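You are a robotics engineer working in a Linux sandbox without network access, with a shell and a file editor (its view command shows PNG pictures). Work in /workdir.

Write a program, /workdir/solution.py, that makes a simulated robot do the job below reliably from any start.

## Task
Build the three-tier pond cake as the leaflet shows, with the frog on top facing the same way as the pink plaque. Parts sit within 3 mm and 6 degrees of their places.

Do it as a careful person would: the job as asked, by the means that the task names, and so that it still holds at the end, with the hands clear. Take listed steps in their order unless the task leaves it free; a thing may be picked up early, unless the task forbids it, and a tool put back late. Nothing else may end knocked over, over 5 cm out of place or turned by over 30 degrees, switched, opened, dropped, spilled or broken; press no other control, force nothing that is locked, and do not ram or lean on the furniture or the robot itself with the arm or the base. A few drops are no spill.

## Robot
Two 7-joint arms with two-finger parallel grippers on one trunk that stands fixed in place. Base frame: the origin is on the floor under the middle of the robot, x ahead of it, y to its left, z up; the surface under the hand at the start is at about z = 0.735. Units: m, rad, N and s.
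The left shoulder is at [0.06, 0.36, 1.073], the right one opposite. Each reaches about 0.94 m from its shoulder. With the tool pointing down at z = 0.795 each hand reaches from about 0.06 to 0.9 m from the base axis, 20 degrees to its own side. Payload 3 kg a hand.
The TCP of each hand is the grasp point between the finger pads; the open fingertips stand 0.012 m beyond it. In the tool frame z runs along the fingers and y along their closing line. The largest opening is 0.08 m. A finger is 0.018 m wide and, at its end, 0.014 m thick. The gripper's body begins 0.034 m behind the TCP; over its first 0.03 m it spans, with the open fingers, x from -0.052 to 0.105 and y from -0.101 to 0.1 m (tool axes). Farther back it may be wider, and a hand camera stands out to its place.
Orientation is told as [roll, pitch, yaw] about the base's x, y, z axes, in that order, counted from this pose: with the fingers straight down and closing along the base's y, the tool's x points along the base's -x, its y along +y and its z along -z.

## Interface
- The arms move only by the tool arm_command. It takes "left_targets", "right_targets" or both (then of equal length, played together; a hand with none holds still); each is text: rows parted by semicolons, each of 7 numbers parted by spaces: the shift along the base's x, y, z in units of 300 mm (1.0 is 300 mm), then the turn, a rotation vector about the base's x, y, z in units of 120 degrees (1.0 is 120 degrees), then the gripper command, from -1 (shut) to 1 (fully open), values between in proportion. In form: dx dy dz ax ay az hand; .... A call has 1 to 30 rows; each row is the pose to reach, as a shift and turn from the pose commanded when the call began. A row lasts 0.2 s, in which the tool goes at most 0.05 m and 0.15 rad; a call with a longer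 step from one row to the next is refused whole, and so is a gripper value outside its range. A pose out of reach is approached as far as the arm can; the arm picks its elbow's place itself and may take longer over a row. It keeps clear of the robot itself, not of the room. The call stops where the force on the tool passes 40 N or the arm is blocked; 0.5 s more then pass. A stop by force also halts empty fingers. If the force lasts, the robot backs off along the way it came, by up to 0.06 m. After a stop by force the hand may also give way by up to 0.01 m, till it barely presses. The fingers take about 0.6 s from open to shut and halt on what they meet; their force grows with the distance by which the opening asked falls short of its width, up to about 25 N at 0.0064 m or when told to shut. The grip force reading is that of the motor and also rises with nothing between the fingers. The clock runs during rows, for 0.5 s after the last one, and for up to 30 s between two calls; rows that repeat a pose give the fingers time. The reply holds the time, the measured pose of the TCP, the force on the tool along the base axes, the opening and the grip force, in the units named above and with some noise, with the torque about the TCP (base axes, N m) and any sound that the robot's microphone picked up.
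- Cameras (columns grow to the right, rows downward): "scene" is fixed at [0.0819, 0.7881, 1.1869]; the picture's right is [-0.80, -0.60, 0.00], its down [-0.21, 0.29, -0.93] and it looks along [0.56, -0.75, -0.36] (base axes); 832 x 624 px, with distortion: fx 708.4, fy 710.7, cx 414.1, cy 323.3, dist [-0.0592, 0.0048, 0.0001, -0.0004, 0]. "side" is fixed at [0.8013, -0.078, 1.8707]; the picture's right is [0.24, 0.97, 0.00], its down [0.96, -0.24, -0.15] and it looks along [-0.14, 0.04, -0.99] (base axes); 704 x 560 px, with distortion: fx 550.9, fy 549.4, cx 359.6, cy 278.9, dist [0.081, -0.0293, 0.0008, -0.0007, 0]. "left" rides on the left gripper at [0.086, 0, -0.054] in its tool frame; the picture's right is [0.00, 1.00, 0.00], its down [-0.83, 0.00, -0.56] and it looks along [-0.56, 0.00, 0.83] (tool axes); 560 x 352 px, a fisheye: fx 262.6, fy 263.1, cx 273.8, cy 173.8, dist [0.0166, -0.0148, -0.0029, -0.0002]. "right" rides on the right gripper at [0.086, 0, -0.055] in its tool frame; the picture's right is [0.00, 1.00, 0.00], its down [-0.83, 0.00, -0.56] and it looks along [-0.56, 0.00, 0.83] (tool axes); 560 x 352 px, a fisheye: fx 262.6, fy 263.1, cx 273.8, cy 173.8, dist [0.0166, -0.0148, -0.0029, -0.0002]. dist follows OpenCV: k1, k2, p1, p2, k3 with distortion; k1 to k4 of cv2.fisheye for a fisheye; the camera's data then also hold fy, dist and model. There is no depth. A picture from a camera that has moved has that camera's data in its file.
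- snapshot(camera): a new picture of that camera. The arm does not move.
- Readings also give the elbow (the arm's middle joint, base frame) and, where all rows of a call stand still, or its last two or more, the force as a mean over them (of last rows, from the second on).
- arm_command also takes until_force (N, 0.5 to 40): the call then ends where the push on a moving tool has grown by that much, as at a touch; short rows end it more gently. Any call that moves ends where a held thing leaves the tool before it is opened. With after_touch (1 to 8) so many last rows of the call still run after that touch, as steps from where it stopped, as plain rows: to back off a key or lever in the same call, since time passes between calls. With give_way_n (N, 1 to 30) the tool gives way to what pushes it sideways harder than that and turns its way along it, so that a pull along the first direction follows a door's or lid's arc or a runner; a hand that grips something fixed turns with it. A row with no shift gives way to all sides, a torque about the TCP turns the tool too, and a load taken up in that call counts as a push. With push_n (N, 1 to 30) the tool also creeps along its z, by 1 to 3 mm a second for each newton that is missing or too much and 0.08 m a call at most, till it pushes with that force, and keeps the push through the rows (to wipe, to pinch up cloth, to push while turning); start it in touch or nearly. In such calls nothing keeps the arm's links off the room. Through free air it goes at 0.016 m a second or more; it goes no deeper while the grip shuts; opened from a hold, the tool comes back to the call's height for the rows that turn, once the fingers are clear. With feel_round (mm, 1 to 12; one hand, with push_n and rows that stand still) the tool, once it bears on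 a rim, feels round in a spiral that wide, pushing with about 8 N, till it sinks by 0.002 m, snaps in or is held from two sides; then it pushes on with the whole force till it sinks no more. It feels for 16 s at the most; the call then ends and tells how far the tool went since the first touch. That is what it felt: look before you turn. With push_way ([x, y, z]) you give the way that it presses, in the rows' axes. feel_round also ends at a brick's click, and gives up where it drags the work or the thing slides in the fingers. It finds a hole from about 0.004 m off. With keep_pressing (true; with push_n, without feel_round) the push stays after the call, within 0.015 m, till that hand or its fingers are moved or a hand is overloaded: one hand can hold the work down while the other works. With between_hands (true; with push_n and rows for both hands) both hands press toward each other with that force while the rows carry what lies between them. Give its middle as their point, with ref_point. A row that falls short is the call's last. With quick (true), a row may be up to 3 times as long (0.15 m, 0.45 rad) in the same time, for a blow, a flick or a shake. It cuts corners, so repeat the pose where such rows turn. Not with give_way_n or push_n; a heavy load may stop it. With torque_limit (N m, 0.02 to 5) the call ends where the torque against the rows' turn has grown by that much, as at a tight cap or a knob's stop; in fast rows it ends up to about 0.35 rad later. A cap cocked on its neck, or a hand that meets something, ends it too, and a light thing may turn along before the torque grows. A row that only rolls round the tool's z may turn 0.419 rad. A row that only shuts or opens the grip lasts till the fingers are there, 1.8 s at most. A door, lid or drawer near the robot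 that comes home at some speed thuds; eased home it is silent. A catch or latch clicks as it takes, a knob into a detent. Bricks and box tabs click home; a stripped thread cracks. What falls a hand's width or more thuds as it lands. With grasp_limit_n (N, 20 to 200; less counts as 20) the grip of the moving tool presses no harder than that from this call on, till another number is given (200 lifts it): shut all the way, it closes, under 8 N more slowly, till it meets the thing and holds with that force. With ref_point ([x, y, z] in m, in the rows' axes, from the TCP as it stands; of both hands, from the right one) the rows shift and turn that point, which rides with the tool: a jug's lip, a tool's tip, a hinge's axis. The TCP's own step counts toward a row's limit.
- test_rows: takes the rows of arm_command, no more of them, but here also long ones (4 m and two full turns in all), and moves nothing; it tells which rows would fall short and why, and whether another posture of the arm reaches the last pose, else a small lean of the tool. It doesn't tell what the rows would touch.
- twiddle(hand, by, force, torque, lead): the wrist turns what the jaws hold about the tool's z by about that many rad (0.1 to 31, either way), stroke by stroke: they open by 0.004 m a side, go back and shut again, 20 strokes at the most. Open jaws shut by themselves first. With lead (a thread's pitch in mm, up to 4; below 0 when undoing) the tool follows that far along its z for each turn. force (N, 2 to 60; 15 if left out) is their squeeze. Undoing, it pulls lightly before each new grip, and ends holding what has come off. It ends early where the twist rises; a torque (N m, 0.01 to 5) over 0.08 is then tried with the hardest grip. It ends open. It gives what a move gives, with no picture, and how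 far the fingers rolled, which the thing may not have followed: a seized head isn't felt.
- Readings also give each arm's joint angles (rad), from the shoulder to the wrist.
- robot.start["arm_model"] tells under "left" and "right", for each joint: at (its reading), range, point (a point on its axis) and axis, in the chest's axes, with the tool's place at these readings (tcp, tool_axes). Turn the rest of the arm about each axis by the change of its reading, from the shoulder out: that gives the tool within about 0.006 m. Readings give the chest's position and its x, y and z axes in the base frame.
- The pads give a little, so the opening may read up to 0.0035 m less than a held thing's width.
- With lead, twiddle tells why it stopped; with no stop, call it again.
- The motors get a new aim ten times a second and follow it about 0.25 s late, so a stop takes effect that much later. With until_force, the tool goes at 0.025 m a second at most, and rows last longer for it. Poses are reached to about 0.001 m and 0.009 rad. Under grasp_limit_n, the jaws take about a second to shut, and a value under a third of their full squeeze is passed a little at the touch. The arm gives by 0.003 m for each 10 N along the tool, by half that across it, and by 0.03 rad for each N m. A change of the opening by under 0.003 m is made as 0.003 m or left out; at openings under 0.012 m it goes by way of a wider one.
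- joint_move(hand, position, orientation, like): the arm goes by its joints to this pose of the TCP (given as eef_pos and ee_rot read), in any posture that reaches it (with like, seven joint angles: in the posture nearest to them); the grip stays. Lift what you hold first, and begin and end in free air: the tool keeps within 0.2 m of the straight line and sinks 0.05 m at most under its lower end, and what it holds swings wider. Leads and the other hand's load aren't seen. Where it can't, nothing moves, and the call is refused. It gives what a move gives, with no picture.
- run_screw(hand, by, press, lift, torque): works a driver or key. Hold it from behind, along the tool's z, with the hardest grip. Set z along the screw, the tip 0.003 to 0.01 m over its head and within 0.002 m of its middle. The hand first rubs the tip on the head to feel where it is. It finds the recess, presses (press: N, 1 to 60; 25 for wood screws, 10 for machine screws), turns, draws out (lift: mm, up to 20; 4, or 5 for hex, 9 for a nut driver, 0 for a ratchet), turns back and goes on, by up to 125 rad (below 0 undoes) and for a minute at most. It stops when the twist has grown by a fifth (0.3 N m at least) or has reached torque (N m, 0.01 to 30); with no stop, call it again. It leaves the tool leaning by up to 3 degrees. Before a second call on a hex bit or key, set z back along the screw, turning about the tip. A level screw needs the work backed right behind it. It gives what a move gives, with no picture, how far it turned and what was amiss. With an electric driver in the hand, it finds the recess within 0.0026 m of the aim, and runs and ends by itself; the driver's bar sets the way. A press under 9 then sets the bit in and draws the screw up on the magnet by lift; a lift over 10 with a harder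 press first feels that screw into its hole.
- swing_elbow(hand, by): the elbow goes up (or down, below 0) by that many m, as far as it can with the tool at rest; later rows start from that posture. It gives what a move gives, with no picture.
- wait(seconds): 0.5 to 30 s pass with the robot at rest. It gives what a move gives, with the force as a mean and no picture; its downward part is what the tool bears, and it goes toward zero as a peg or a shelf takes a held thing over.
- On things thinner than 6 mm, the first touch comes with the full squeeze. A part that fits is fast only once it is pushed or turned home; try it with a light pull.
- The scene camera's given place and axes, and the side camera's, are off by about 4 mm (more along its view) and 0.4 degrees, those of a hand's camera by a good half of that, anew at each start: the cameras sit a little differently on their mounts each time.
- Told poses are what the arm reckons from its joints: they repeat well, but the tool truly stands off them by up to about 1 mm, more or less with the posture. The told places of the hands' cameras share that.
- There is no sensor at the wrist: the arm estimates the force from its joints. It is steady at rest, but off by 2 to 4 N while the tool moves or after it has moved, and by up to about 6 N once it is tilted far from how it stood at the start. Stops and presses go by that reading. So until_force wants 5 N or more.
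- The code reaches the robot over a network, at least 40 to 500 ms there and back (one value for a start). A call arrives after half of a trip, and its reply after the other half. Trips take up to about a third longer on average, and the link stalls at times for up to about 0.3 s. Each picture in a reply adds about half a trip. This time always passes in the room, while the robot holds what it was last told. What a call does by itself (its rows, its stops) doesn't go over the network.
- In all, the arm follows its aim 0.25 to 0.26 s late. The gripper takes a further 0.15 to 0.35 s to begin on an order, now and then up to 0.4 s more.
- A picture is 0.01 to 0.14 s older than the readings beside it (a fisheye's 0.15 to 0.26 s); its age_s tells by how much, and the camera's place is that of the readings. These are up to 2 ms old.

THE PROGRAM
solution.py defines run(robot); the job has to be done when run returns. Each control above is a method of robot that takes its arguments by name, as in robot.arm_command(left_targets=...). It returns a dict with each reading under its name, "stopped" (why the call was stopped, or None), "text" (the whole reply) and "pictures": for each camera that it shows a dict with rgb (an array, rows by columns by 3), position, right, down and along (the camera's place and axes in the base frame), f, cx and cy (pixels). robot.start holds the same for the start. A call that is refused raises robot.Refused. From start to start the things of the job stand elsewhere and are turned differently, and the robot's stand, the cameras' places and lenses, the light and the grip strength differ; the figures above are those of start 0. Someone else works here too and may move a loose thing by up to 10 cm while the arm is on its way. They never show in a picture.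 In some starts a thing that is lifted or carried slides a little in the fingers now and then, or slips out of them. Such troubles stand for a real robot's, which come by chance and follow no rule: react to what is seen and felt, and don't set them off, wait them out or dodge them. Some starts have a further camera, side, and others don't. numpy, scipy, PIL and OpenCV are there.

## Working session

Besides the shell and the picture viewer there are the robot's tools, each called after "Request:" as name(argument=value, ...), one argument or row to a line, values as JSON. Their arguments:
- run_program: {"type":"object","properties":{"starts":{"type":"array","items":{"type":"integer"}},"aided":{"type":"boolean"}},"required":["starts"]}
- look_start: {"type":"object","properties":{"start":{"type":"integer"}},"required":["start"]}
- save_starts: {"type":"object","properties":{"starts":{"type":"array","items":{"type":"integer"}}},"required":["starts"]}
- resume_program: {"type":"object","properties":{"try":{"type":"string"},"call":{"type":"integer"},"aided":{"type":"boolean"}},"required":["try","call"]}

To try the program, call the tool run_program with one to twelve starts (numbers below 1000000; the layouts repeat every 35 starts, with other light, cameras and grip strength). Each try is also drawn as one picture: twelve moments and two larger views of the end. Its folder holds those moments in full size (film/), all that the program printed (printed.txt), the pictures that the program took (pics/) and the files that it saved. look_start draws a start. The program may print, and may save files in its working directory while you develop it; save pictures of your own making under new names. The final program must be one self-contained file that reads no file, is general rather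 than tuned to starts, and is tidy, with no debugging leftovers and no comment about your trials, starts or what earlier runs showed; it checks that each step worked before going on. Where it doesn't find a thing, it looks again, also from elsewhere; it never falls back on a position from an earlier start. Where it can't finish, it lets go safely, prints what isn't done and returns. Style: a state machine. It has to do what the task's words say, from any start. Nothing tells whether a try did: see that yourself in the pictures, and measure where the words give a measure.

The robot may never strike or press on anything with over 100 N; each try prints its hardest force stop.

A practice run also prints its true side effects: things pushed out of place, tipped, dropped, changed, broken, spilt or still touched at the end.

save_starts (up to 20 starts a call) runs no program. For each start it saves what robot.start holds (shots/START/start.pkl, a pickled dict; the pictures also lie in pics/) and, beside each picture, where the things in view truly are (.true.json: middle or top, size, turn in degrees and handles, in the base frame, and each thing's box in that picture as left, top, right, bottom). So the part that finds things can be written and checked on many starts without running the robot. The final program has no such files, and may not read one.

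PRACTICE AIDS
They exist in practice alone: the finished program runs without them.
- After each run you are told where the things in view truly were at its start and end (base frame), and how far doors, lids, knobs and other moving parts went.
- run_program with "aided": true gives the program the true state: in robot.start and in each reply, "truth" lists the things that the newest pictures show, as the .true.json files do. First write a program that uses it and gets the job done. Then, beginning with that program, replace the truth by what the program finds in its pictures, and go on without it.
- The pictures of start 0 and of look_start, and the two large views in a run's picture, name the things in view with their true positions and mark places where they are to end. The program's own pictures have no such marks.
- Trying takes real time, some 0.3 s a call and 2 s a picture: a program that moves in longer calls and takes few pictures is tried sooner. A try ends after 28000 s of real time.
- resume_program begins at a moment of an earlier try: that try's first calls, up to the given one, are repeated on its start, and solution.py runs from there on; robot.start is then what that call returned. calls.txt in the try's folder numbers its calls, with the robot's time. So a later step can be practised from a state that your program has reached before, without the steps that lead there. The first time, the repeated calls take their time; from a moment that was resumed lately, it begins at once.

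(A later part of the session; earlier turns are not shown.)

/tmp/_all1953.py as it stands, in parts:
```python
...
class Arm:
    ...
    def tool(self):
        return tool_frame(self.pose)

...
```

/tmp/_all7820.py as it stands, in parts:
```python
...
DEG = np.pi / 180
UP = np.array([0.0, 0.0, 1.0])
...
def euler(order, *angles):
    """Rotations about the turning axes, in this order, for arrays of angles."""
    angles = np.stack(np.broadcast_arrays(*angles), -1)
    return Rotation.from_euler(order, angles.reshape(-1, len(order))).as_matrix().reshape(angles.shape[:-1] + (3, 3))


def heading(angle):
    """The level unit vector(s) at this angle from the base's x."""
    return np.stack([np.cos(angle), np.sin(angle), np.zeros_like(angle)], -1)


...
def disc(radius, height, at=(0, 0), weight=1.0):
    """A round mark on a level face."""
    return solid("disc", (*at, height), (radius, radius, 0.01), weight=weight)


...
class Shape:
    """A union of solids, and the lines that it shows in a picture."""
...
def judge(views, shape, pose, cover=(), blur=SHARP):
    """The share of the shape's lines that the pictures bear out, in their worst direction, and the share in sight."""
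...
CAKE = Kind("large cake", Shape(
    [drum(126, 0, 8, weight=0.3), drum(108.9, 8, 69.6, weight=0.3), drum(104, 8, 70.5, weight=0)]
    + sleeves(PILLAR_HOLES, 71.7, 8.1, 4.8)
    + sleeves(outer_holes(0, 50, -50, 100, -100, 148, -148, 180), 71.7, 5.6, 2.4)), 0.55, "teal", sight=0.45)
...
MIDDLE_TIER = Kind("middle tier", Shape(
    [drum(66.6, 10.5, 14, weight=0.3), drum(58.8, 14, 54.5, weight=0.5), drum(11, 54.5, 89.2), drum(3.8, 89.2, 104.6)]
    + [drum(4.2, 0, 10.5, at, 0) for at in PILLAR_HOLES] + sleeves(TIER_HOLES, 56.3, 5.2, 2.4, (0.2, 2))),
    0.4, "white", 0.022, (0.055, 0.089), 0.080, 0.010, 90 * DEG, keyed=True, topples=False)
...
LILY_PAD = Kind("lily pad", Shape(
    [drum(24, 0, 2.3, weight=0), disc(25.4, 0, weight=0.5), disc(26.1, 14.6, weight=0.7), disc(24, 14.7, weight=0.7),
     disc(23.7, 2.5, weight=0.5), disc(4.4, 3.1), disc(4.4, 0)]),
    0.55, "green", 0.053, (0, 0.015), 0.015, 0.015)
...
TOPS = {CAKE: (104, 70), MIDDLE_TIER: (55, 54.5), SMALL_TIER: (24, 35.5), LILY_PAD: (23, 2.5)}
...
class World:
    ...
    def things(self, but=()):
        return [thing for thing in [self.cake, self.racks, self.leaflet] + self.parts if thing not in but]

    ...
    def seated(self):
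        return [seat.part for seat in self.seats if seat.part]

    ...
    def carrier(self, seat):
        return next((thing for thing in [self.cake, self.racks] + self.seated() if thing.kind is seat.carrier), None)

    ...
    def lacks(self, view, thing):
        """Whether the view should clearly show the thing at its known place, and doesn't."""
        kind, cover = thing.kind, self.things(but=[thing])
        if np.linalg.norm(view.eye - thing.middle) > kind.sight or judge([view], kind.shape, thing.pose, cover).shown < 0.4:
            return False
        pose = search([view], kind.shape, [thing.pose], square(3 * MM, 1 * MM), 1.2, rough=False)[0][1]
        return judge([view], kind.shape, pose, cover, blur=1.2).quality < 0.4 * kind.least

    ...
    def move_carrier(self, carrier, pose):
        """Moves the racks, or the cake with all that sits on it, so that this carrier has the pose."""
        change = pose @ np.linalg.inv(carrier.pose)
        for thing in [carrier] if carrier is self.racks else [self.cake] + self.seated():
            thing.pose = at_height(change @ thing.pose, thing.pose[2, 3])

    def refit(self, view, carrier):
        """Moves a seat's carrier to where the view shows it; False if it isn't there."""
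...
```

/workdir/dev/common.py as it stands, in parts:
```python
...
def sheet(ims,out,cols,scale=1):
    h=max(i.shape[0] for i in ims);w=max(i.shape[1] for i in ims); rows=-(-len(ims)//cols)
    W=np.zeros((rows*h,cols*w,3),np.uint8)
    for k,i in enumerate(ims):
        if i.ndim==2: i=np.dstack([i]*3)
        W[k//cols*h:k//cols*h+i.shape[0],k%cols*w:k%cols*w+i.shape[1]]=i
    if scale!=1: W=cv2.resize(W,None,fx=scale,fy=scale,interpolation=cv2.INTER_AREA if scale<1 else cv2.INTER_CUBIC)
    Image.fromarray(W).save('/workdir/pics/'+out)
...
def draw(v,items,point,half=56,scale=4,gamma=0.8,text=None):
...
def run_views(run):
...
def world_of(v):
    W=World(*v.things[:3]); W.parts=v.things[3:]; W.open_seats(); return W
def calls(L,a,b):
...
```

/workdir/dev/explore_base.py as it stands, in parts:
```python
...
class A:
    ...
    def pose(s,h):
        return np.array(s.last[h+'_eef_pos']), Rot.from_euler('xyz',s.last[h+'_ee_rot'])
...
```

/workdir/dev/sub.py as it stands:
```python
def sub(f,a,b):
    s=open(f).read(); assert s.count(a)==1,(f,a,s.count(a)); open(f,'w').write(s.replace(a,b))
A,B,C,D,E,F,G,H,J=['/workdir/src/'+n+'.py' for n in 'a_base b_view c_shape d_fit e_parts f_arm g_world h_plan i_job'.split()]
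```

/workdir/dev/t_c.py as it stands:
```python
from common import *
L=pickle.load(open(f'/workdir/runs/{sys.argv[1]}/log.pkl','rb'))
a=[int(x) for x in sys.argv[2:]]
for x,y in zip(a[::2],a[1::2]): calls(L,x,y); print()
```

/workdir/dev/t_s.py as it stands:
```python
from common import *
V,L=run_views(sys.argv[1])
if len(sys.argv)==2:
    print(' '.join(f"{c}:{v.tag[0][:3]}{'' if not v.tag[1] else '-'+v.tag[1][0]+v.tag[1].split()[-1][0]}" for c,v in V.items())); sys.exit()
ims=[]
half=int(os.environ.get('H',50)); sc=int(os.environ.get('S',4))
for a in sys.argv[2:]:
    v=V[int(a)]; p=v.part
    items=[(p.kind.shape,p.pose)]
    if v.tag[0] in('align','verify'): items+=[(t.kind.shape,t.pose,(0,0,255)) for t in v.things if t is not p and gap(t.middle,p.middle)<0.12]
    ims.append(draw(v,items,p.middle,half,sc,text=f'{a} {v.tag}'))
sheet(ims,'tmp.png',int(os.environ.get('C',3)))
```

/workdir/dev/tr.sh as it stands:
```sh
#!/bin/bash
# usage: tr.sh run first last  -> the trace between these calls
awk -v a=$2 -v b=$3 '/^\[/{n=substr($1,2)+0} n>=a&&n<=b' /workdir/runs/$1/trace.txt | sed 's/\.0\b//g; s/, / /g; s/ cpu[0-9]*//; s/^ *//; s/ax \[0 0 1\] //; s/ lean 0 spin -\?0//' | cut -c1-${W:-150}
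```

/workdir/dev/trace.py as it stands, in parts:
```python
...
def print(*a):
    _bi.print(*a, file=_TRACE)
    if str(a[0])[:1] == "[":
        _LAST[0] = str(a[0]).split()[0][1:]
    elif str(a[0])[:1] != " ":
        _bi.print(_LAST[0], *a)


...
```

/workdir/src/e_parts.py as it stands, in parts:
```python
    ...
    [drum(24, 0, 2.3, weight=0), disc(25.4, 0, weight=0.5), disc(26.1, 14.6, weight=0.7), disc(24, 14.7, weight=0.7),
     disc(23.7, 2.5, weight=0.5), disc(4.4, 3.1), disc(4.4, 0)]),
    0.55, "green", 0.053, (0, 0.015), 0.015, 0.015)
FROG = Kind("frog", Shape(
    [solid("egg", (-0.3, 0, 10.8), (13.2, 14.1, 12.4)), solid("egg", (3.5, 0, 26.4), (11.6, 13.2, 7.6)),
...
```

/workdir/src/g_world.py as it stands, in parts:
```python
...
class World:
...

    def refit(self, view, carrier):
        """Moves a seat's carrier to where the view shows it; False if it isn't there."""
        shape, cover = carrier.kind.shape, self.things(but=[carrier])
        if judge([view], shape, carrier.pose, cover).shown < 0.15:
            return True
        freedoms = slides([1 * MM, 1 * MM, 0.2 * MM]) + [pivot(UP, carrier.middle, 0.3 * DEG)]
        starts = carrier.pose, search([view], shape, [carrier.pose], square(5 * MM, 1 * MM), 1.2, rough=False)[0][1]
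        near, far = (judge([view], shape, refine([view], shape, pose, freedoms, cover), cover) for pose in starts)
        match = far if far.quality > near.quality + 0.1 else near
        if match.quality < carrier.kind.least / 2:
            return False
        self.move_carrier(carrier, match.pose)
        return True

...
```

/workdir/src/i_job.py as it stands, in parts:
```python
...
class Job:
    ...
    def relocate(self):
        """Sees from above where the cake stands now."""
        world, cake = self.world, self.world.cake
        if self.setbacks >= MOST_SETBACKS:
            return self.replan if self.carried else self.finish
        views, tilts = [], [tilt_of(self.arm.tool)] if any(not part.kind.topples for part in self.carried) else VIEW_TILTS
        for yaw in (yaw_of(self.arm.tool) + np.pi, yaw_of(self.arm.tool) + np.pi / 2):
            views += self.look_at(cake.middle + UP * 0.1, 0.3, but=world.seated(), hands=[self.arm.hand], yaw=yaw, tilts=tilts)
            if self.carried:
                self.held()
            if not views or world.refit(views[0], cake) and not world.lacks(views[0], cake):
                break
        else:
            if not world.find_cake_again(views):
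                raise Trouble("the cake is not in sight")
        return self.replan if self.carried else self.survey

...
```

View /workdir/pics/tmp.png

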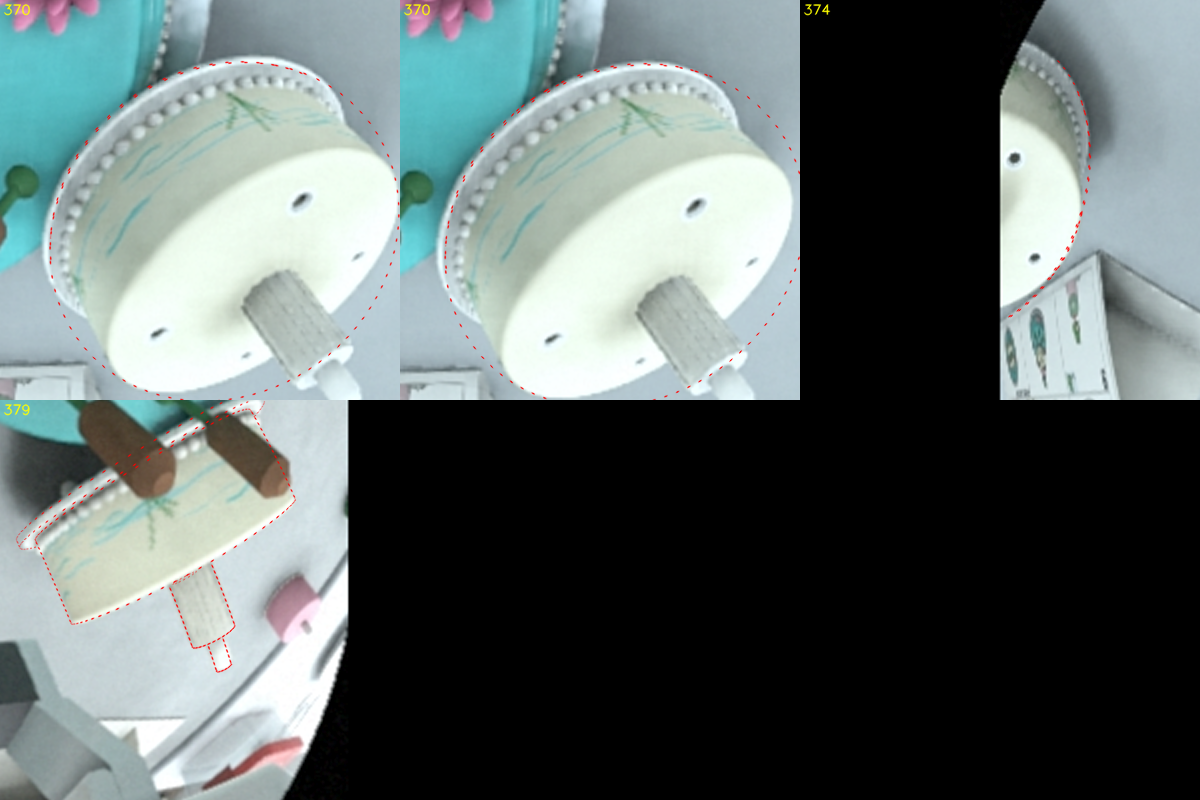

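```bash
cd /workdir; export OPENBLAS_NUM_THREADS=1; cat > dev/t_s2.py <<'EOF'
from common import *
# overlays of all things round a kind: run kind calls...
V,L=run_views(sys.argv[1]); name=sys.argv[2].replace('_',' ')
ims=[]
half=int(os.environ.get('H',50)); sc=int(os.environ.get('S',4))
for a in sys.argv[3:]:
    v=V[int(a)]; p=[t for t in v.things if t.kind.name==name][0]
    items=[(p.kind.shape,p.pose)]+[(t.kind.shape,t.pose,(0,0,255)) for t in v.things if t is not p and t.kind in (MIDDLE_TIER,LILY_PAD,CAKE)]
    ims.append(draw(v,items,p.middle,half,sc,text=f'{a} {v.tag}'))
sheet(ims,'tmp.png',int(os.environ.get('C',3)))
EOF
H=100 S=2 C=3 python dev/t_s2.py 020_start31 small_tier 584 603 618 626 675 691
```

```text
(no output)
```

View /workdir/pics/tmp.png

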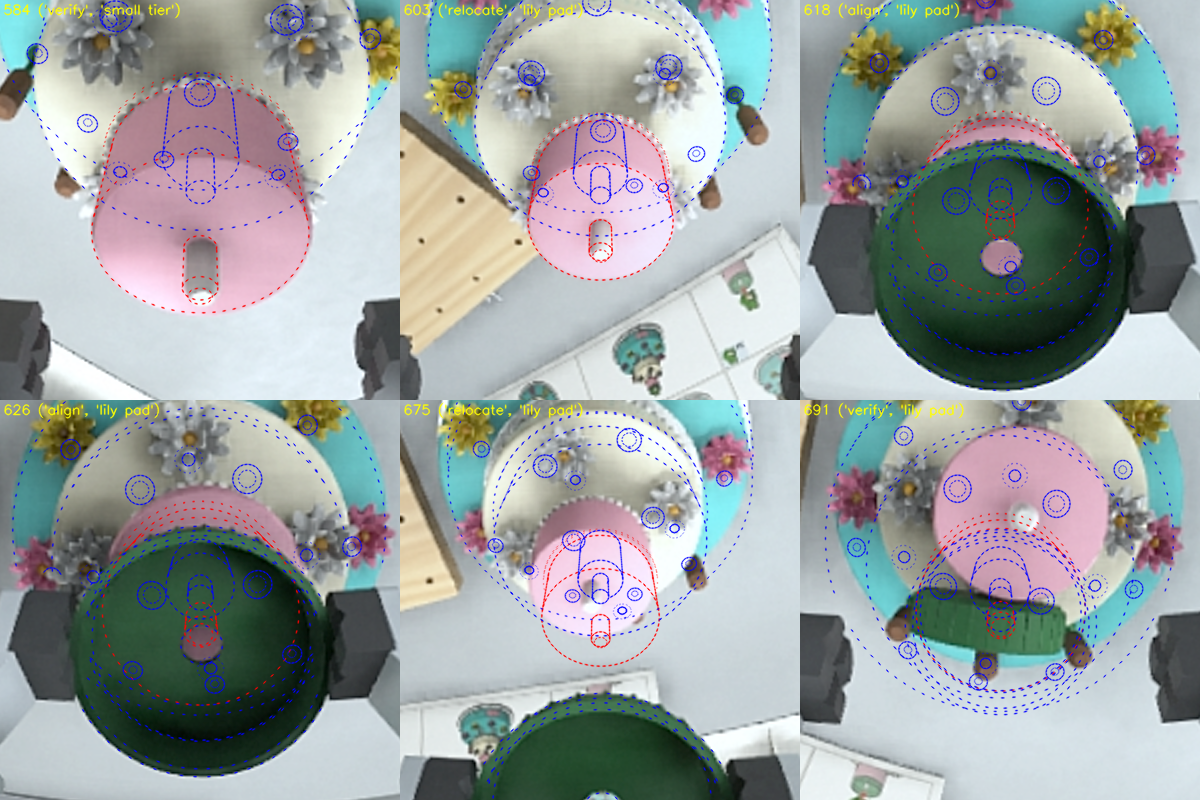

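```bash
cd /workdir; grep -h -A1 "relocate" runs/01[7-9]*/trace.txt runs/020*/trace.txt | grep "refit large" | awk '{print $(NF-2)}' | sort -n | tr '\n' ' '; echo; for k in "small tier" "lily pad" "middle tier" "large cake" "racks"; do echo "== $k"; grep -h "refit $k" runs/019*/trace.txt runs/020*/trace.txt runs/018*/trace.txt | awk '{print $(NF-2)}' | sort -n | awk '{a[NR]=$1} END{print NR, a[1],a[int(NR*.02)+1],a[int(NR*.05)+1],a[int(NR*.1)+1],a[int(NR*.25)+1],a[int(NR*.5)]}'; done; grep -H "refit small tier" runs/019*/trace.txt runs/020*/trace.txt runs/018*/trace.txt | grep -v start31 | sed 's/foot.*lean/lean/; s/runs\///; s/\/trace.txt://' | awk '$(NF-2)<0.7' | cut -c1-140 | head -30
```

```text
0.02 0.07 0.31 0.53 0.53 0.84 0.86 0.89 0.89 0.90 0.91 0.91 0.91 0.92 0.92 0.93 0.93 0.93 0.94 0.94 0.94 0.94 0.95 0.96 0.96 0.96 0.97 0.97 0.97 0.97 0.98 0.98 1.00 1.00 1.00 1.01 1.01 1.02 1.02 1.02 1.03 1.03 1.03 1.03 1.04 1.04 1.04 1.04 1.04 1.05 1.05 1.05 1.06 1.06 1.06 1.08 1.09 1.11 1.11 1.13 1.15 1.21 
== small tier
65 -0.04 0.02 0.31 0.33 0.37 0.43
== lily pad
52 0.53 0.57 0.64 0.67 0.87 0.95
== middle tier
283 0.10 0.20 0.49 0.60 0.73 0.86
== large cake
932 0.07 0.52 0.58 0.68 0.95 1.17
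== racks
0      
019_start1    refit small tier True d [0.5, 0.1, 0.0] lean 0.0 spin 0 q 0.43 shown 0.66
019_start1    refit small tier True d [-0.6, -0.6, 0.0] lean 0.0 spin -0 q 0.36 shown 0.61
019_start1    refit small tier True d [1.0, -0.1, 0.0] lean 0.0 spin 0 q 0.52 shown 0.86
019_start10    refit small tier True d [-0.5, 0.2, 0.0] lean 0.0 spin 0 q 0.45 shown 0.79
019_start10    refit small tier True d [-0.3, -0.4, 0.0] lean 0.0 spin 0 q 0.49 shown 0.63
019_start10    refit small tier True d [0.5, -0.1, 0.0] lean 0.0 spin 0 q 0.50 shown 0.79
019_start16    refit small tier True d [-0.2, 0.2, 0.0] lean 0.0 spin -0 q 0.43 shown 0.65
019_start16    refit small tier True d [0.4, -0.4, 0.0] lean 0.0 spin 0 q 0.44 shown 0.60
019_start16    refit small tier True d [0.3, -0.3, 0.0] lean 0.0 spin 0 q 0.65 shown 0.83
019_start4    refit small tier True d [0.1, 0.2, 0.0] lean 0.0 spin -0 q 0.36 shown 0.63
019_start4    refit small tier True d [0.1, -0.6, 0.0] lean 0.0 spin 0 q 0.41 shown 0.59
019_start4    refit small tier True d [0.7, -0.3, 0.0] lean 0.0 spin 0 q 0.56 shown 0.85
019_start6    refit small tier True d [-1.2, -1.2, 0.0] lean 0.0 spin 0 q 0.47 shown 0.82
019_start6    refit small tier True d [-0.7, -0.3, 0.0] lean 0.0 spin 0 q 0.44 shown 0.63
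019_start6    refit small tier True d [0.8, -0.2, 0.0] lean 0.0 spin 0 q 0.50 shown 0.80
019_start9    refit small tier True d [0.2, -0.5, 0.0] lean 0.0 spin -0 q 0.33 shown 0.65
019_start9    refit small tier True d [0.3, -0.8, 0.0] lean 0.0 spin -0 q 0.52 shown 0.60
019_start9    refit small tier True d [-0.9, 0.2, 0.0] lean 0.0 spin -0 q 0.56 shown 0.83
020_start20    refit small tier True d [-1.1, -0.1, 0.0] lean 0.0 spin 0 q 0.43 shown 0.80
020_start20    refit small tier True d [-0.1, -0.5, 0.0] lean 0.0 spin 0 q 0.48 shown 0.63
020_start20    refit small tier True d [0.8, -0.2, 0.0] lean 0.0 spin 0 q 0.50 shown 0.80
020_start21    refit small tier True d [-0.2, 0.2, 0.0] lean 0.0 spin -0 q 0.31 shown 0.57
020_start21    refit small tier True d [0.1, -0.8, 0.0] lean 0.0 spin 0 q 0.35 shown 0.55
020_start21    refit small tier True d [0.5, -0.4, 0.0] lean 0.0 spin 0 q 0.58 shown 0.95
020_start23    refit small tier True d [-1.0, -0.3, 0.0] lean 0.0 spin -0 q 0.35 shown 0.66
020_start23    refit small tier True d [0.3, -0.4, 0.0] lean 0.0 spin 0 q 0.36 shown 0.60
020_start23    refit small tier True d [-0.0, -0.2, 0.0] lean 0.0 spin 0 q 0.52 shown 0.80
020_start30    refit small tier True d [1.1, -0.9, 0.0] lean 0.0 spin 0 q 0.34 shown 0.80
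020_start30    refit small tier True d [0.4, -0.1, 0.0] lean 0.0 spin 0 q 0.48 shown 0.63
020_start30    refit small tier True d [0.1, 0.2, 0.0] lean 0.0 spin 0 q 0.51 shown 0.78
```

```bash
cd /workdir; export OPENBLAS_NUM_THREADS=1; cp -r src /tmp/src_ctx_a; PYTHONPATH=dev python - <<'EOF'
from sub import *
sub(E,'''     disc(23.7, 2.5, weight=0.5), disc(4.4, 3.1), disc(4.4, 0)]),
''','''     disc(23.7, 2.5, weight=0.5), disc(4.4, 3.1), disc(4.4, 0)]
    + [solid("block", 24.8 * heading(angle) + UP * 8.4, (0.4, 5, 5.9), euler("Z", angle), 0) for angle in np.arange(16) * 22.5 * DEG]),
''')
sub(G,'''    def refit(self, view, carrier):
        """Moves a seat's carrier to where the view shows it; False if it isn't there."""
        shape, cover = carrier.kind.shape, self.things(but=[carrier])
''','''    def refit(self, view, carrier, strictness=0.5):
        """Moves a seat's carrier to where the view shows it, with the upper tiers under it; False if it isn't there."""
        stack = [part for part in self.seated() if part.kind in TOPS and part.pose[2, 3] <= carrier.pose[2, 3]] or [carrier]
        shape = Shape([solid._replace(map=np.linalg.inv(carrier.pose) @ thing.pose @ solid.map)
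                       for thing in stack for solid in thing.kind.shape.solids])
        cover = self.things(but=stack)
''')
sub(G,"if match.quality < carrier.kind.least / 2:","if match.quality < strictness * carrier.kind.least:")
sub(J,"if not views or world.refit(views[0], cake) and not world.lacks(views[0], cake):","if not views or world.refit(views[0], cake, strictness=1):")
EOF
cat > dev/t_refit.py <<'EOF'
from common import *
for run in sys.argv[1:]:
    V,L=run_views(run); out=[]
    for c,v in V.items():
        if v.tag[0] in('align','verify') and v.tag[1] in('lily pad','frog') and (c<630 or run[-2:]!='31'):
            W=world_of(v); car=W.carrier([s for s in W.seats if s.kind is v.part.kind][0])
            if not car: continue
            if run[-2:]=='31' and c>618: W.move_carrier(car,P0)
            P0=p0=car.pose.copy(); t=time.time()
            q0=judge([v],v.part.kind.shape,v.part.pose,W.things(but=[v.part])).quality
            ok=W.refit(v,car); q=judge([v],car.kind.shape,car.pose,W.things(but=[car]))
            out.append(f"{c}{v.tag[0][0]}{v.tag[1][0]} {'' if ok else 'NO'}{np.round(car.pose[:2,3]*1000,1)} q{q.quality:.2f}/{q0:.2f}")
    print(run,' | '.join(out))
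EOF
python dev/t_refit.py 020_start31 019_start1 019_start9 020_start21 020_start30 020_start23
```

```text
020_start31 618al [573.5   7.6] q0.21/0.92 | 621al [573.3   7.5] q0.39/0.94 | 624al [573.6   7.7] q0.39/0.96 | 626al [573.4   7.5] q0.37/0.97
019_start1 513al [584.7  15.2] q0.40/0.81 | 516al [584.2  14.6] q0.35/0.81 | 521vl [584.8  14.8] q0.36/0.29 | 535af [585.4  13.9] q0.56/0.52 | 538af [585.4  13.7] q0.79/0.58 | 543vf [585.6  14. ] q0.69/0.30 | 546vf [586.1  14.2] q0.78/0.23
019_start9 532al [686.4 -79.1] q0.31/0.70 | 535al [686.6 -79.8] q0.34/0.83 | 540vl [686.1 -79.5] q0.40/0.79 | 553af [686.4 -80. ] q1.00/0.49 | 556af [686.1 -80.1] q1.03/0.70 | 561vf [685.1 -80. ] q1.10/0.35
020_start21 551al [585.4  20.7] q0.29/0.86 | 554al [585.1  20.2] q0.35/0.85 | 559vl [585.7  19.9] q0.52/0.79 | 573af [586.2  19.9] q0.91/0.49 | 576af [585.9  20. ] q0.97/0.58 | 581vf [585.8  20.1] q1.03/0.34
020_start30 876al [685.6  19. ] q0.35/0.61 | 879al [685.6  18.9] q0.37/0.61 | 884vl [685.6  19. ] q0.42/1.00 | 898af [686.2  19.9] q1.13/0.78 | 901af [685.9  20. ] q1.19/0.88 | 906vf [685.9  20.1] q1.19/0.57
020_start23 661al [634.8 -47.1] q0.35/0.76 | 664al [635.  -47.2] q0.32/0.84 | 669vl [634.9 -47.2] q0.48/1.10 | 682af [635.7 -47.4] q1.03/0.72 | 685af [635.7 -47.6] q1.02/0.87 | 690vf [635.6 -47.8] q1.01/0.33
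```

```bash
cd /workdir; W=140 dev/tr.sh 020_start32 470 640 | grep -v "q 0.00" | grep -v refit | head -70; cat dev/t_plan.py | head -70
```

```text
[470 t801] release 
[472 t805] plan 
[472 t805] approach pink lily left cost 2 [629.3 350.3 748.5] ax [0 1 0] yaw 90 tilt 22/-68 -> [88 0]
confirm pink lily q 0.01 shown 1.00 d [3.3 5.9 0] foot [0.9 6 0.1] lean 5.1 spin -120
identify pink lily at [629 378 735] from 134 v[476] q 0.30 [642.3 350 748.5] ax [0.24 0.97 -0] yaw 166
The pink lily is not where it should be.
[476 t810] survey 
identify pink lily at [645 377 735] from 153 v[483] q 0.56 [650.9 348.7 748.5] ax [0 1 0] yaw -0
[483 t823] plan 
[483 t823] approach pink lily left cost 2.2 [650.9 348.7 748.5] ax [0 1 0] yaw -0 tilt 22/-68 -> [88 0]
confirm pink lily q 0.61 shown 1.00 d [0.2 0.7 -0] foot [0.4 0.7 -0] lean 0.4 spin 1
identify pink lily at [651 376 735] from 133 v[487] q 0.57 [651.2 349.4 748.5] ax [-0 1 -0] yaw 0
[487 t832] grasp 
confirm pink lily q 0.51 shown 0.94 d [-0.1 3.1 -0] foot [-1.2 3.1 -0] lean 2.2 spin -0
opening 26.2
[491 t839] carry 
[493 t845] align 
find_in_hand q 0.75 shown 0.75 d [0.4 0.1 -0] foot [0.4 0.1 -0] lean 0.1 spin 1
find_in_hand q 0.81 shown 0.77 d [0.2 -0.1 -0.6] foot [0.1 -0.1 -0.6] lean 0.2 spin 0
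[499 t851] insert 
left 3.5 pecks 0
[502 t857] release 
[504 t860] verify 
confirm pink lily q 0.68 shown 1.00 d [-0.4 -0.7 0] foot [-0.4 -0.7 0]
[505 t860] plan 
[505 t860] approach middle tier left cost 0.3 [836 334.5 735] yaw -66 tilt 12/12 -> [0 0]
confirm middle tier q 0.86 shown 1.00 d [0.4 0.3 -0] foot [0.4 0.3 -0]
[510 t869] grasp 
confirm middle tier q 0.69 shown 0.91 d [-0.8 0.1 -0] foot [-0.8 0.1 -0]
opening 21.6
[513 t875] carry 
[516 t881] align 
find_in_hand q 0.79 shown 0.79 d [-0.6 0 -0.3] foot [0.8 -0.4 -0.2] lean 1.1 spin 0
find_in_hand q 0.84 shown 0.80 d [0.1 0 -0.2] foot [0 0.1 -0.2]
[520 t884] insert 
left 0.8 pecks 0
[522 t888] release 
[524 t892] verify 
confirm middle tier q 0.87 shown 1.00 d [-0.8 0 0] foot [-0.8 0 0]
[525 t892] plan 
[525 t892] approach white lily right cost 0.8 [711 -426.9 735] yaw 36 tilt -24/-24 -> [-0 -42]
confirm white lily q 0.36 shown 1.00 d [-0.3 -0.4 0] foot [-0.3 -0.4 0]
identify white lily at [711 -427 735] from 170 v[530] q 0.36 [710.7 -427.4 735] yaw 36
[530 t904] grasp 
confirm white lily q 0.73 shown 0.99 d [-0.5 -0.4 -0] foot [-0.5 -0.4 -0]
opening 21.1
[535 t912] carry 
DROP white lily share 0.83 from [679 -24 985]
Setback: dropped for practice
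[540 t920] recover 
The white lily is not where it should be.
[543 t924] relocate 
[546 t928] survey 
identify white lily at [809 -159 735] from 149 v[552] q 0.52 [813.8 -146.3 746] ax [0.3 -0.95 0] yaw 18
[552 t935] plan 
[552 t935] approach white lily right cost 0.4 [496.6 -324.7 735] yaw 31 tilt -12/-12 -> [-42 0]
confirm white lily q 0.30 shown 1.00 d [0 -0.6 0] foot [0 -0.6 0] lean 0 spin -1
identify white lily at [497 -325 735] from 164 v[555] q 0.30 [496.6 -325.3 735] yaw -149
[555 t943] grasp 
confirm white lily q 0.58 shown 0.99 d [-0.3 0.3 -0] foot [-0.3 0.3 -0]
opening 21.3
[558 t949] carry 
[560 t953] align 
find_in_hand q 0.67 shown 0.73 d [-0.4 0.3 -0] foot [-0.4 0.2 -0] lean 0.2 spin -0
find_in_hand q 0.63 shown 0.72 d [0.1 -0 -0] foot [0.1 -0 -0]
[566 t958] insert 
left 0.3 pecks 0
[568 t963] release 
[570 t967] verify 
confirm white lily q 0.51 shown 0.99 d [0.5 -0 0] foot [0.5 -0 0]
from layouts import *
cv2.setNumThreads(1)
class FakeArm:
    def __init__(s,h): s.hand=h; s.tool=PARKED[h]
    at=Arm.at
def tilt(t): return np.degrees(np.arcsin(-t[2,0]))
def scatter(W,kind,rng,lying):
    ter=W.terrain()
    while True:
        p=W.racks.pose[:3,3]+[rng.uniform(-0.2,0.12),rng.uniform(-0.22,0.3),0]
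        if ter.top(p,0.035)<TABLE_Z+0.001 and np.hypot(*p[:2])<0.92:
            ways=list(resting_poses(kind,p)); w=ways[int(lying)]
            W.parts.append(Thing(kind,w[rng.integers(len(w))])); return
def sim(s,flip,verbose=False):
    W=true_world(s,flip); rng=np.random.default_rng(s+100*flip)
    for k in (PINK_LILY,WHITE_LILY):
        if W.missing(k): scatter(W,k,rng,rng.random()<0.4)
    arms={h:FakeArm(h) for h in HANDS}; notes=[]; t0=time.time(); tr=0; worst=0
    for n in range(40):
        open_=[x for x in W.seats if not x.part]
        if not open_: break
        seats=[x for x in open_ if x.step==open_[0].step]
        m=Planner(W,arms).rescue()
        if m: notes.append('RESCUE step %d'%seats[0].step)
        m=m or Planner(W,arms).next_move(seats)
        if not m:
            notes.append(f'NOPLAN step {seats[0].step} '+str([(np.round((p.middle-W.cake.pose[:3,3])[:2]*1000),round(p.pose[2,2]),np.round(p.pose[:2,2],1)) for k in {x.kind for x in seats} for p in W.loose(k)])+str([np.round(x.place[:2,3]*1000) for x in seats])); pickle.dump(([(t.kind.name,t.pose) for t in W.things()],[(x.part and W.parts.index(x.part)) for x in W.seats]),open(f'/tmp/stuck{s}.pkl','wb')); break
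        part=m.part; grip=np.linalg.inv(m.pick)@part.pose; arm=arms[m.hand]; o=arms[OTHER[m.hand]]
        t1=time.time()
        try:
            if not o.at(PARKED[o.hand],0.01,0.1): Space(o.hand,W.terrain()).route(o.tool,PARKED[o.hand],0.05,np.zeros((0,3))); o.tool=PARKED[o.hand]
            _,a=Space(m.hand,W.terrain()).route(arm.tool,shifted(m.pick,UP*HOVER),m.opening,np.zeros((0,3)))
            lo,b=Space(m.hand,W.terrain(but=[part])).route(m.pick,shifted(m.place,UP*HOVER),m.opening,apply(grip,part.kind.shape.hull)); verbose and print('   lift',round((lo[2,3]-m.pick[2,3])*1000),np.round((links_at(m.hand,b).tool[:,:3,3]-m.pick[:3,3])*1000).tolist())
            if len(a)>2 or len(b)>3: notes.append(f'via{len(a)}{len(b)}')
        except Trouble as e: notes.append(f'NOROUTE {part.kind.name}')
        tr+=time.time()-t1
        arm.tool=shifted(m.place,UP*HOVER)
        line=f'{part.kind.name} ax{part.pose[2,2]:.0f} {m.hand[0]} t{tilt(m.pick):.0f}/{tilt(m.place):.0f} c{m.cost:.1f}'+(' TABLE' if not m.seat else '' if m.seat.step else ' RACK')
        if verbose: print(line,np.round(part.middle*1000),np.round(m.place[:3,3]*1000))
        if not m.seat or m.cost>2.5 or not part.upright: notes.append(line)
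        part.pose=m.place@grip
        if m.seat: m.seat.part=part
        else: part.pose=at_rest(part).pose; part.set_downs+=1
    print(s,flip,f'{n} moves {time.time()-t0:.0f}s (routes {tr:.0f})','; '.join(notes)[:int(os.environ.get('N',420))],flush=True)
def main():
    a=sys.argv[1:]
    for s in [int(x) for x in a[1:]]: sim(s,int(a[0]),len(a)==2)
def stuck(s):
    T,S=pickle.load(open(f'/tmp/stuck{s}.pkl','rb')); K={k.name:k for k in PARTS+(CAKE,RACKS,LEAFLET)}
    T=[Thing(K[n],p) for n,p in T]; W=World(*T[:3]); W.parts=T[3:]
    for x,i in zip(W.seats,S): x.part=None if i is None else W.parts[i]
    o=[x for x in W.seats if not x.part]; seats=[x for x in o if x.step==o[0].step]
    return W,seats,[p for k in {x.kind for x in seats} for p in W.loose(k)]
def why(W,part,hands=HANDS):
    for h in hands:
        sp=Space(h,W.terrain(but=[part]),part); out={}
        def rate(tools,opening,watched=None):
            a,f=angles_for(h,tools); arm=sp._arm_clear(a)
            fi=sp.others.under(apply(tools,fingers(opening)),0.002,0.0012); cu=sp.terrain.under(apply(tools,CUFF),0.014,0.008); pa=sp.terrain.under(apply(tools,PALM),0.006,0.003)
            r,f2=angles_for(h,shifted(tools,UP*0.12)); f2&=abs(r-a).max(1)<0.9
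            ch=np.select([~f,~fi,~pa,~cu,~arm,~f2],list('-FPCAU'),'o')
            out.setdefault(round(tilt(tools[0])),[]).append(''.join(ch)); return np.full(len(tools),np.inf)
        sp.rate=rate; list(picks(sp,part,SKEWS))
        out=[f'{t:4d} '+('' if part.lying else ' ').join(o) for t,o in out.items()]
        if any(set(o[5:])-set('- ') for o in out): print(h); print('\n'.join(out))
def picture(W,part):
    ter=W.terrain(); h=ter.spread[0]; im=cv2.applyColorMap(np.clip((h-TABLE_Z)*1800,0,255).astype(np.uint8),cv2.COLORMAP_JET)[...,::-1].copy()
    c=((part.middle[:2]-MAP_CORNER)/CELL).astype(int); cv2.circle(im,(int(c[1]),int(c[0])),16,(255,255,255),1)
    return im[50:500,50:700][::-1,::-1]
if __name__=='__main__': main()
```

```bash
cd /workdir; W=140 dev/tr.sh 020_start30 84 175 | grep -v "q 0.00" | grep -v refit | head -70
```

```text
[85 t160] carry 
[89 t166] put_down 
[90 t168] release 
[92 t172] plan 
[92 t172] approach white lily left cost 5.3 [617.6 -138.2 746] ax [0.98 0.18 -0] yaw -80 tilt -6/-0 -> None
confirm white lily q 0.67 shown 0.99 d [0.1 -0.4 0] foot [0.1 -0.5 0] lean 0.3 spin 1
identify white lily at [644 -134 735] from 147 v[97] q 0.62 [617.6 -138.7 746] ax [0.98 0.18 -0] yaw 100
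[97 t180] grasp 
opening 36.2
[100 t186] carry 
Setback: the left arm did not get there: stopped in row 4 (left hand): the held thing left the tool; the commanded pose is now the measured 
[103 t191] recover 
The white lily is not where it should be.
[106 t195] relocate 
[109 t199] survey 
identify white lily at [789 445 735] from 145 v[115] q 0.52 [827.1 441.7 746] ax [-0.97 0.25 0] yaw 75
[115 t207] plan 
[115 t207] approach pillar left cost 2.2 [914.3 429.3 735] yaw 0 tilt 29/29 -> [30 30]
confirm pillar q 0.88 shown 1.00 d [0.8 0.3 -0] foot [0.8 0.3 -0]
identify pillar at [914 429 735] from 134 v[118] q 0.88 [915.2 429.6 735] yaw -0
[118 t214] grasp 
confirm pillar q 0.61 shown 1.00 d [5.3 4.3 -0] foot [5.3 4.3 -0]
opening 31.7
Setback: the pillar is not between the fingers
[122 t219] recover 
[124 t222] relocate 
[127 t227] survey 
[127 t227] plan 
[127 t227] approach pillar left cost 2.3 [915.2 429.6 735] yaw -0 tilt 29/29 -> [-30 30]
confirm pillar q 0.95 shown 1.00 d [-0.1 -0 -0] foot [-0.1 -0 -0]
identify pillar at [915 430 735] from 133 v[130] q 0.95 [915.1 429.5 735] yaw -0
[130 t234] grasp 
confirm pillar q 0.30 shown 1.00 d [-0.8 -0.5 0] foot [-0.8 -0.5 0]
opening 31.9
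Setback: the pillar is not between the fingers
[132 t236] recover 
[134 t239] relocate 
[137 t244] survey 
[137 t244] plan 
[137 t244] approach pillar left cost 2.3 [915.1 429.6 735] yaw -0 tilt 29/29 -> [-30 30]
confirm pillar q 0.90 shown 1.00 d [0.1 -0.2 -0] foot [0.1 -0.2 -0]
identify pillar at [915 430 735] from 134 v[140] q 0.90 [915.1 429.3 735] yaw -0
[140 t251] grasp 
confirm pillar q 0.42 shown 1.00 d [6.7 4.4 0] foot [6.7 4.4 0]
opening 31.9
Setback: the pillar is not between the fingers
[142 t254] recover 
[144 t257] relocate 
[147 t261] survey 
[147 t261] plan 
[147 t261] approach pillar left cost 2.3 [915.1 429.3 735] yaw -0 tilt 29/29 -> [30 30]
confirm pillar q 0.98 shown 1.00 d [0.2 0.3 -0] foot [0.2 0.3 -0]
identify pillar at [915 429 735] from 134 v[150] q 0.97 [915.3 429.6 735] yaw -0
[150 t268] grasp 
confirm pillar q 0.62 shown 1.00 d [6 4 0] foot [6 4 0]
opening 31.9
Setback: the pillar is not between the fingers
[153 t272] recover 
[155 t275] relocate 
[158 t279] survey 
[158 t279] plan 
[158 t279] approach pillar left cost 0.3 [517.7 213.6 735] yaw -0 tilt -12/-12 -> [-30 -30]
confirm pillar q 1.01 shown 1.00 d [-1.2 -0.7 0] foot [-1.2 -0.7 0]
identify pillar at [518 214 735] from 171 v[161] q 1.01 [516.5 213 735] yaw 0
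[161 t288] grasp 
confirm pillar q 0.91 shown 1.00 d [-0.8 0.6 -0] foot [-0.8 0.6 -0]
opening 19.2
[165 t294] carry 
[169 t300] align 
find_in_hand q 0.90 shown 0.79 d [-0 1.2 -0.1] foot [-0.1 1.2 -0.1] lean 0.1 spin -0
```

```bash
cd /workdir; export OPENBLAS_NUM_THREADS=1; python dev/t_s.py 020_start30 | tr ' ' '\n' | awk -F: '$1>95 && $1<160' | tr '\n' ' '; python dev/t_c.py 020_start30 117 124 | cut -c1-150; H=100 S=2 C=3 python dev/t_s.py 020_start30 118 122 132 142 153 99
```

```text
97:app-wl 99:gra-wl 109:rel-wl 112:sur-wl 115:sur-wl 118:app-pp 122:gra-pp 127:rel-pp 130:app-pp 132:gra-pp 137:rel-pp 140:app-pp 142:gra-pp 147:rel-pp 150:app-pp 153:gra-pp 158:rel-pp 117 arm_c approach l 3 {} t214.2 [914.2 428.8 824.6] [ 0.003 -0.506  0.599] F [-1.5 -0.6  1.2] o31.7 
118 snap left ('approach', 'pillar')
119 arm_c grasp l 2 {} t215.7 [915.3 429.4 824.9] [ 0.003 -0.506  0.599] F [-1.6 -1.1  1. ] o31.7 
120 arm_c grasp l 10 {'until_force': 9} t218.3 [914.6 429.5 779.8] [ 0.003 -0.506  0.599] F [-1.1 -1.7  0.2] o31.7 
121 arm_c grasp l 2 {} t219.4 [914.7 429.3 780. ] [ 0.003 -0.506  0.599] F [-1.  -1.5  0.3] o31.7 
122 snap left ('grasp', 'pillar')
123 wait recover r 1 {} t220.8 [ 399.7 -359.9 1119.7] [ 0.002 -0.003  0.   ] F [0.1 0.8 0.9] o79.9 
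```

View /workdir/pics/tmp.png

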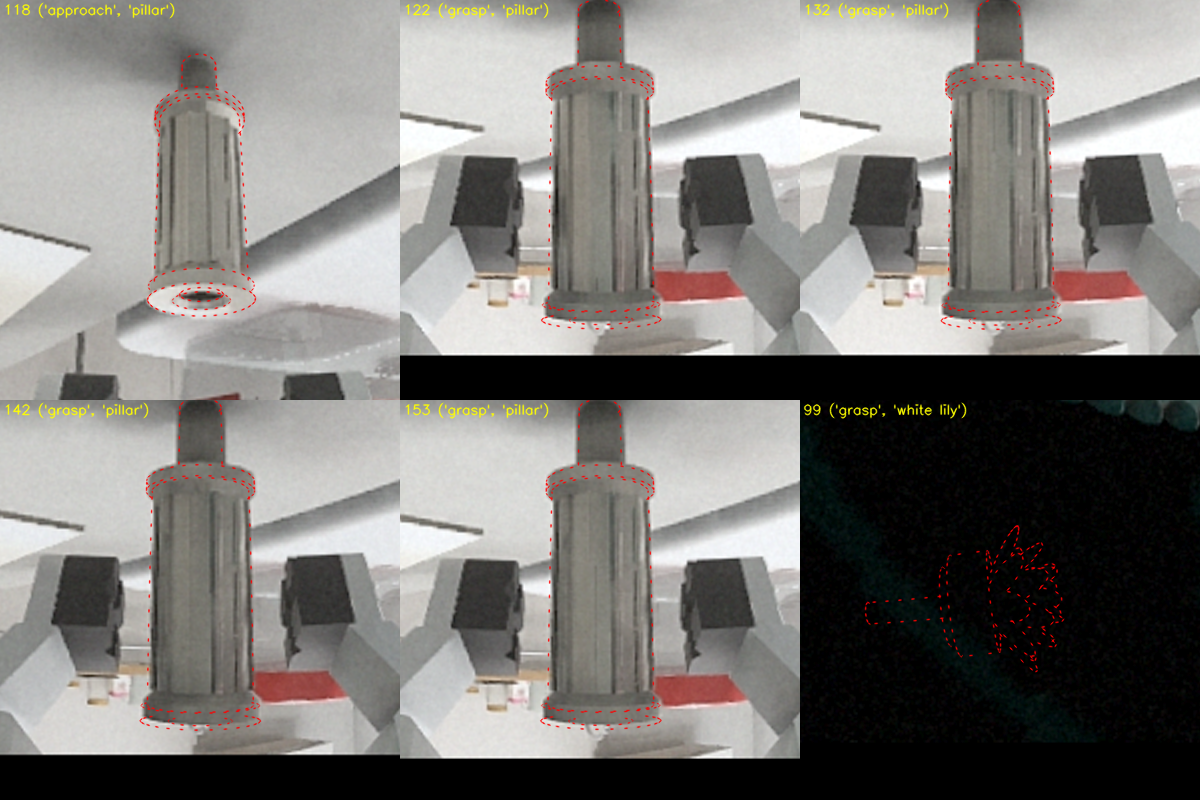

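```bash
cd /workdir; W=140 dev/tr.sh 020_start30 176 300 | grep -A14 "approach pillar left cost [0-9.]* \[91" | head -40; W=140 dev/tr.sh 020_start32 570 640 | grep -v "q 0.00" | grep -v refit | tail -8; ls runs/020_start32/*.pkl
```

```text
[178 t310] approach pillar left cost 2.2 [915.3 429.6 735] yaw -0 tilt 29/29 -> [-30 30]
confirm pillar q 0.91 shown 1.00 d [-0.7 -0 -0] foot [-0.7 -0 -0]
identify pillar at [915 430 735] from 134 v[182] q 0.91 [914.6 429.6 735] yaw -0
[182 t318] grasp 
confirm pillar q 0.56 shown 1.00 d [1.7 1.2 -0] foot [1.7 1.2 -0]
opening 19.2
[185 t323] carry 
[189 t331] align 
find_in_hand q 0.38 shown 0.85 d [2 4.2 -0.9] foot [-0.1 -0.7 -0.5] lean 8 spin 1
refit large cake True d [-0.3 -1.4 0] foot [-0.3 -1.4 0] q 1.31 shown 0.53
find_in_hand q 0.45 shown 0.85 d [-0 0.1 0] foot [-0 0.1 0] lean 0.1 spin 0
refit large cake True d [0 0.1 0] foot [0 0.1 0] q 1.17 shown 0.44
[194 t335] insert 
left 4.9 pecks 0
[197 t340] release 
[606 t1021] release 
[608 t1024] verify 
confirm white lily q 0.42 shown 0.97 d [0.2 0.5 -0] foot [0.2 0.5 -0]
[609 t1024] plan 
Step 6 can't be done: a part is missing or can't be got at.
[609 t1024] finish 
Not done: white lily (step 6) small tier (step 7) lily pad (step 8) frog (step 9).
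calls 611 wall 1498 in calls 1354
runs/020_start32/log.pkl
runs/020_start32/world_192.pkl
runs/020_start32/world_27.pkl
runs/020_start32/world_368.pkl
runs/020_start32/world_442.pkl
runs/020_start32/world_484.pkl
runs/020_start32/world_553.pkl
runs/020_start32/world_90.pkl
```

```bash
cd /workdir; export OPENBLAS_NUM_THREADS=1; cat > /tmp/t.py <<'EOF'
from common import *
V,L=run_views('020_start30')
print([c for c in V if 176<c<200])
ims=[]
for c in (122,191,194):
    if c not in V: c=min(V,key=lambda k:abs(k-c))
    v=V[c]; p=v.part
    if v.tag[0]=='align': 
        if c==191 or not ims[2:]: G=np.linalg.inv(v.tool)@p.pose
        p.pose=v.tool@G
    ims.append(draw(v,[],p.middle,90,3,text=c)); ims.append(draw(v,[(p.kind.shape,p.pose)],p.middle,90,3))
sheet(ims[:4],'tmp.png',2)
EOF
PYTHONPATH=dev python /tmp/t.py
```

```text
Traceback (most recent call last):
  File "/tmp/t.py", line 1, in <module>
    from common import *
  File "/workdir/dev/common.py", line 8, in <module>
    exec(compile(open(_f).read(),_f,'exec'))
    ~~~~^^^^^^^^^^^^^^^^^^^^^^^^^^^^^^^^^^^^
  File "/tmp/_all8023.py", line 7, in <module>
    import cv2
ModuleNotFoundError: No module named 'cv2'
```

View /workdir/pics/tmp.png

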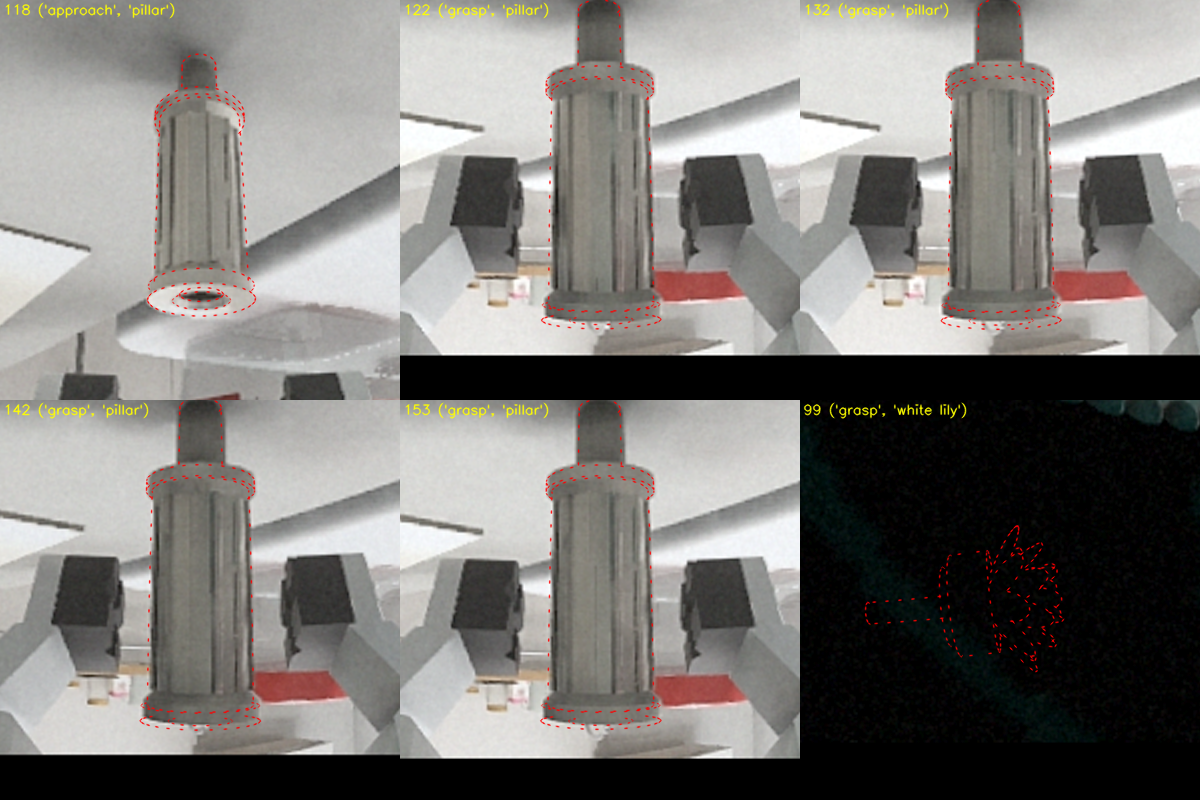

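```bash
cd /workdir; export OPENBLAS_NUM_THREADS=1; cp /tmp/t.py dev/t_tmp.py; python dev/t_tmp.py
```

```text
[178, 182, 184, 190, 194]
```

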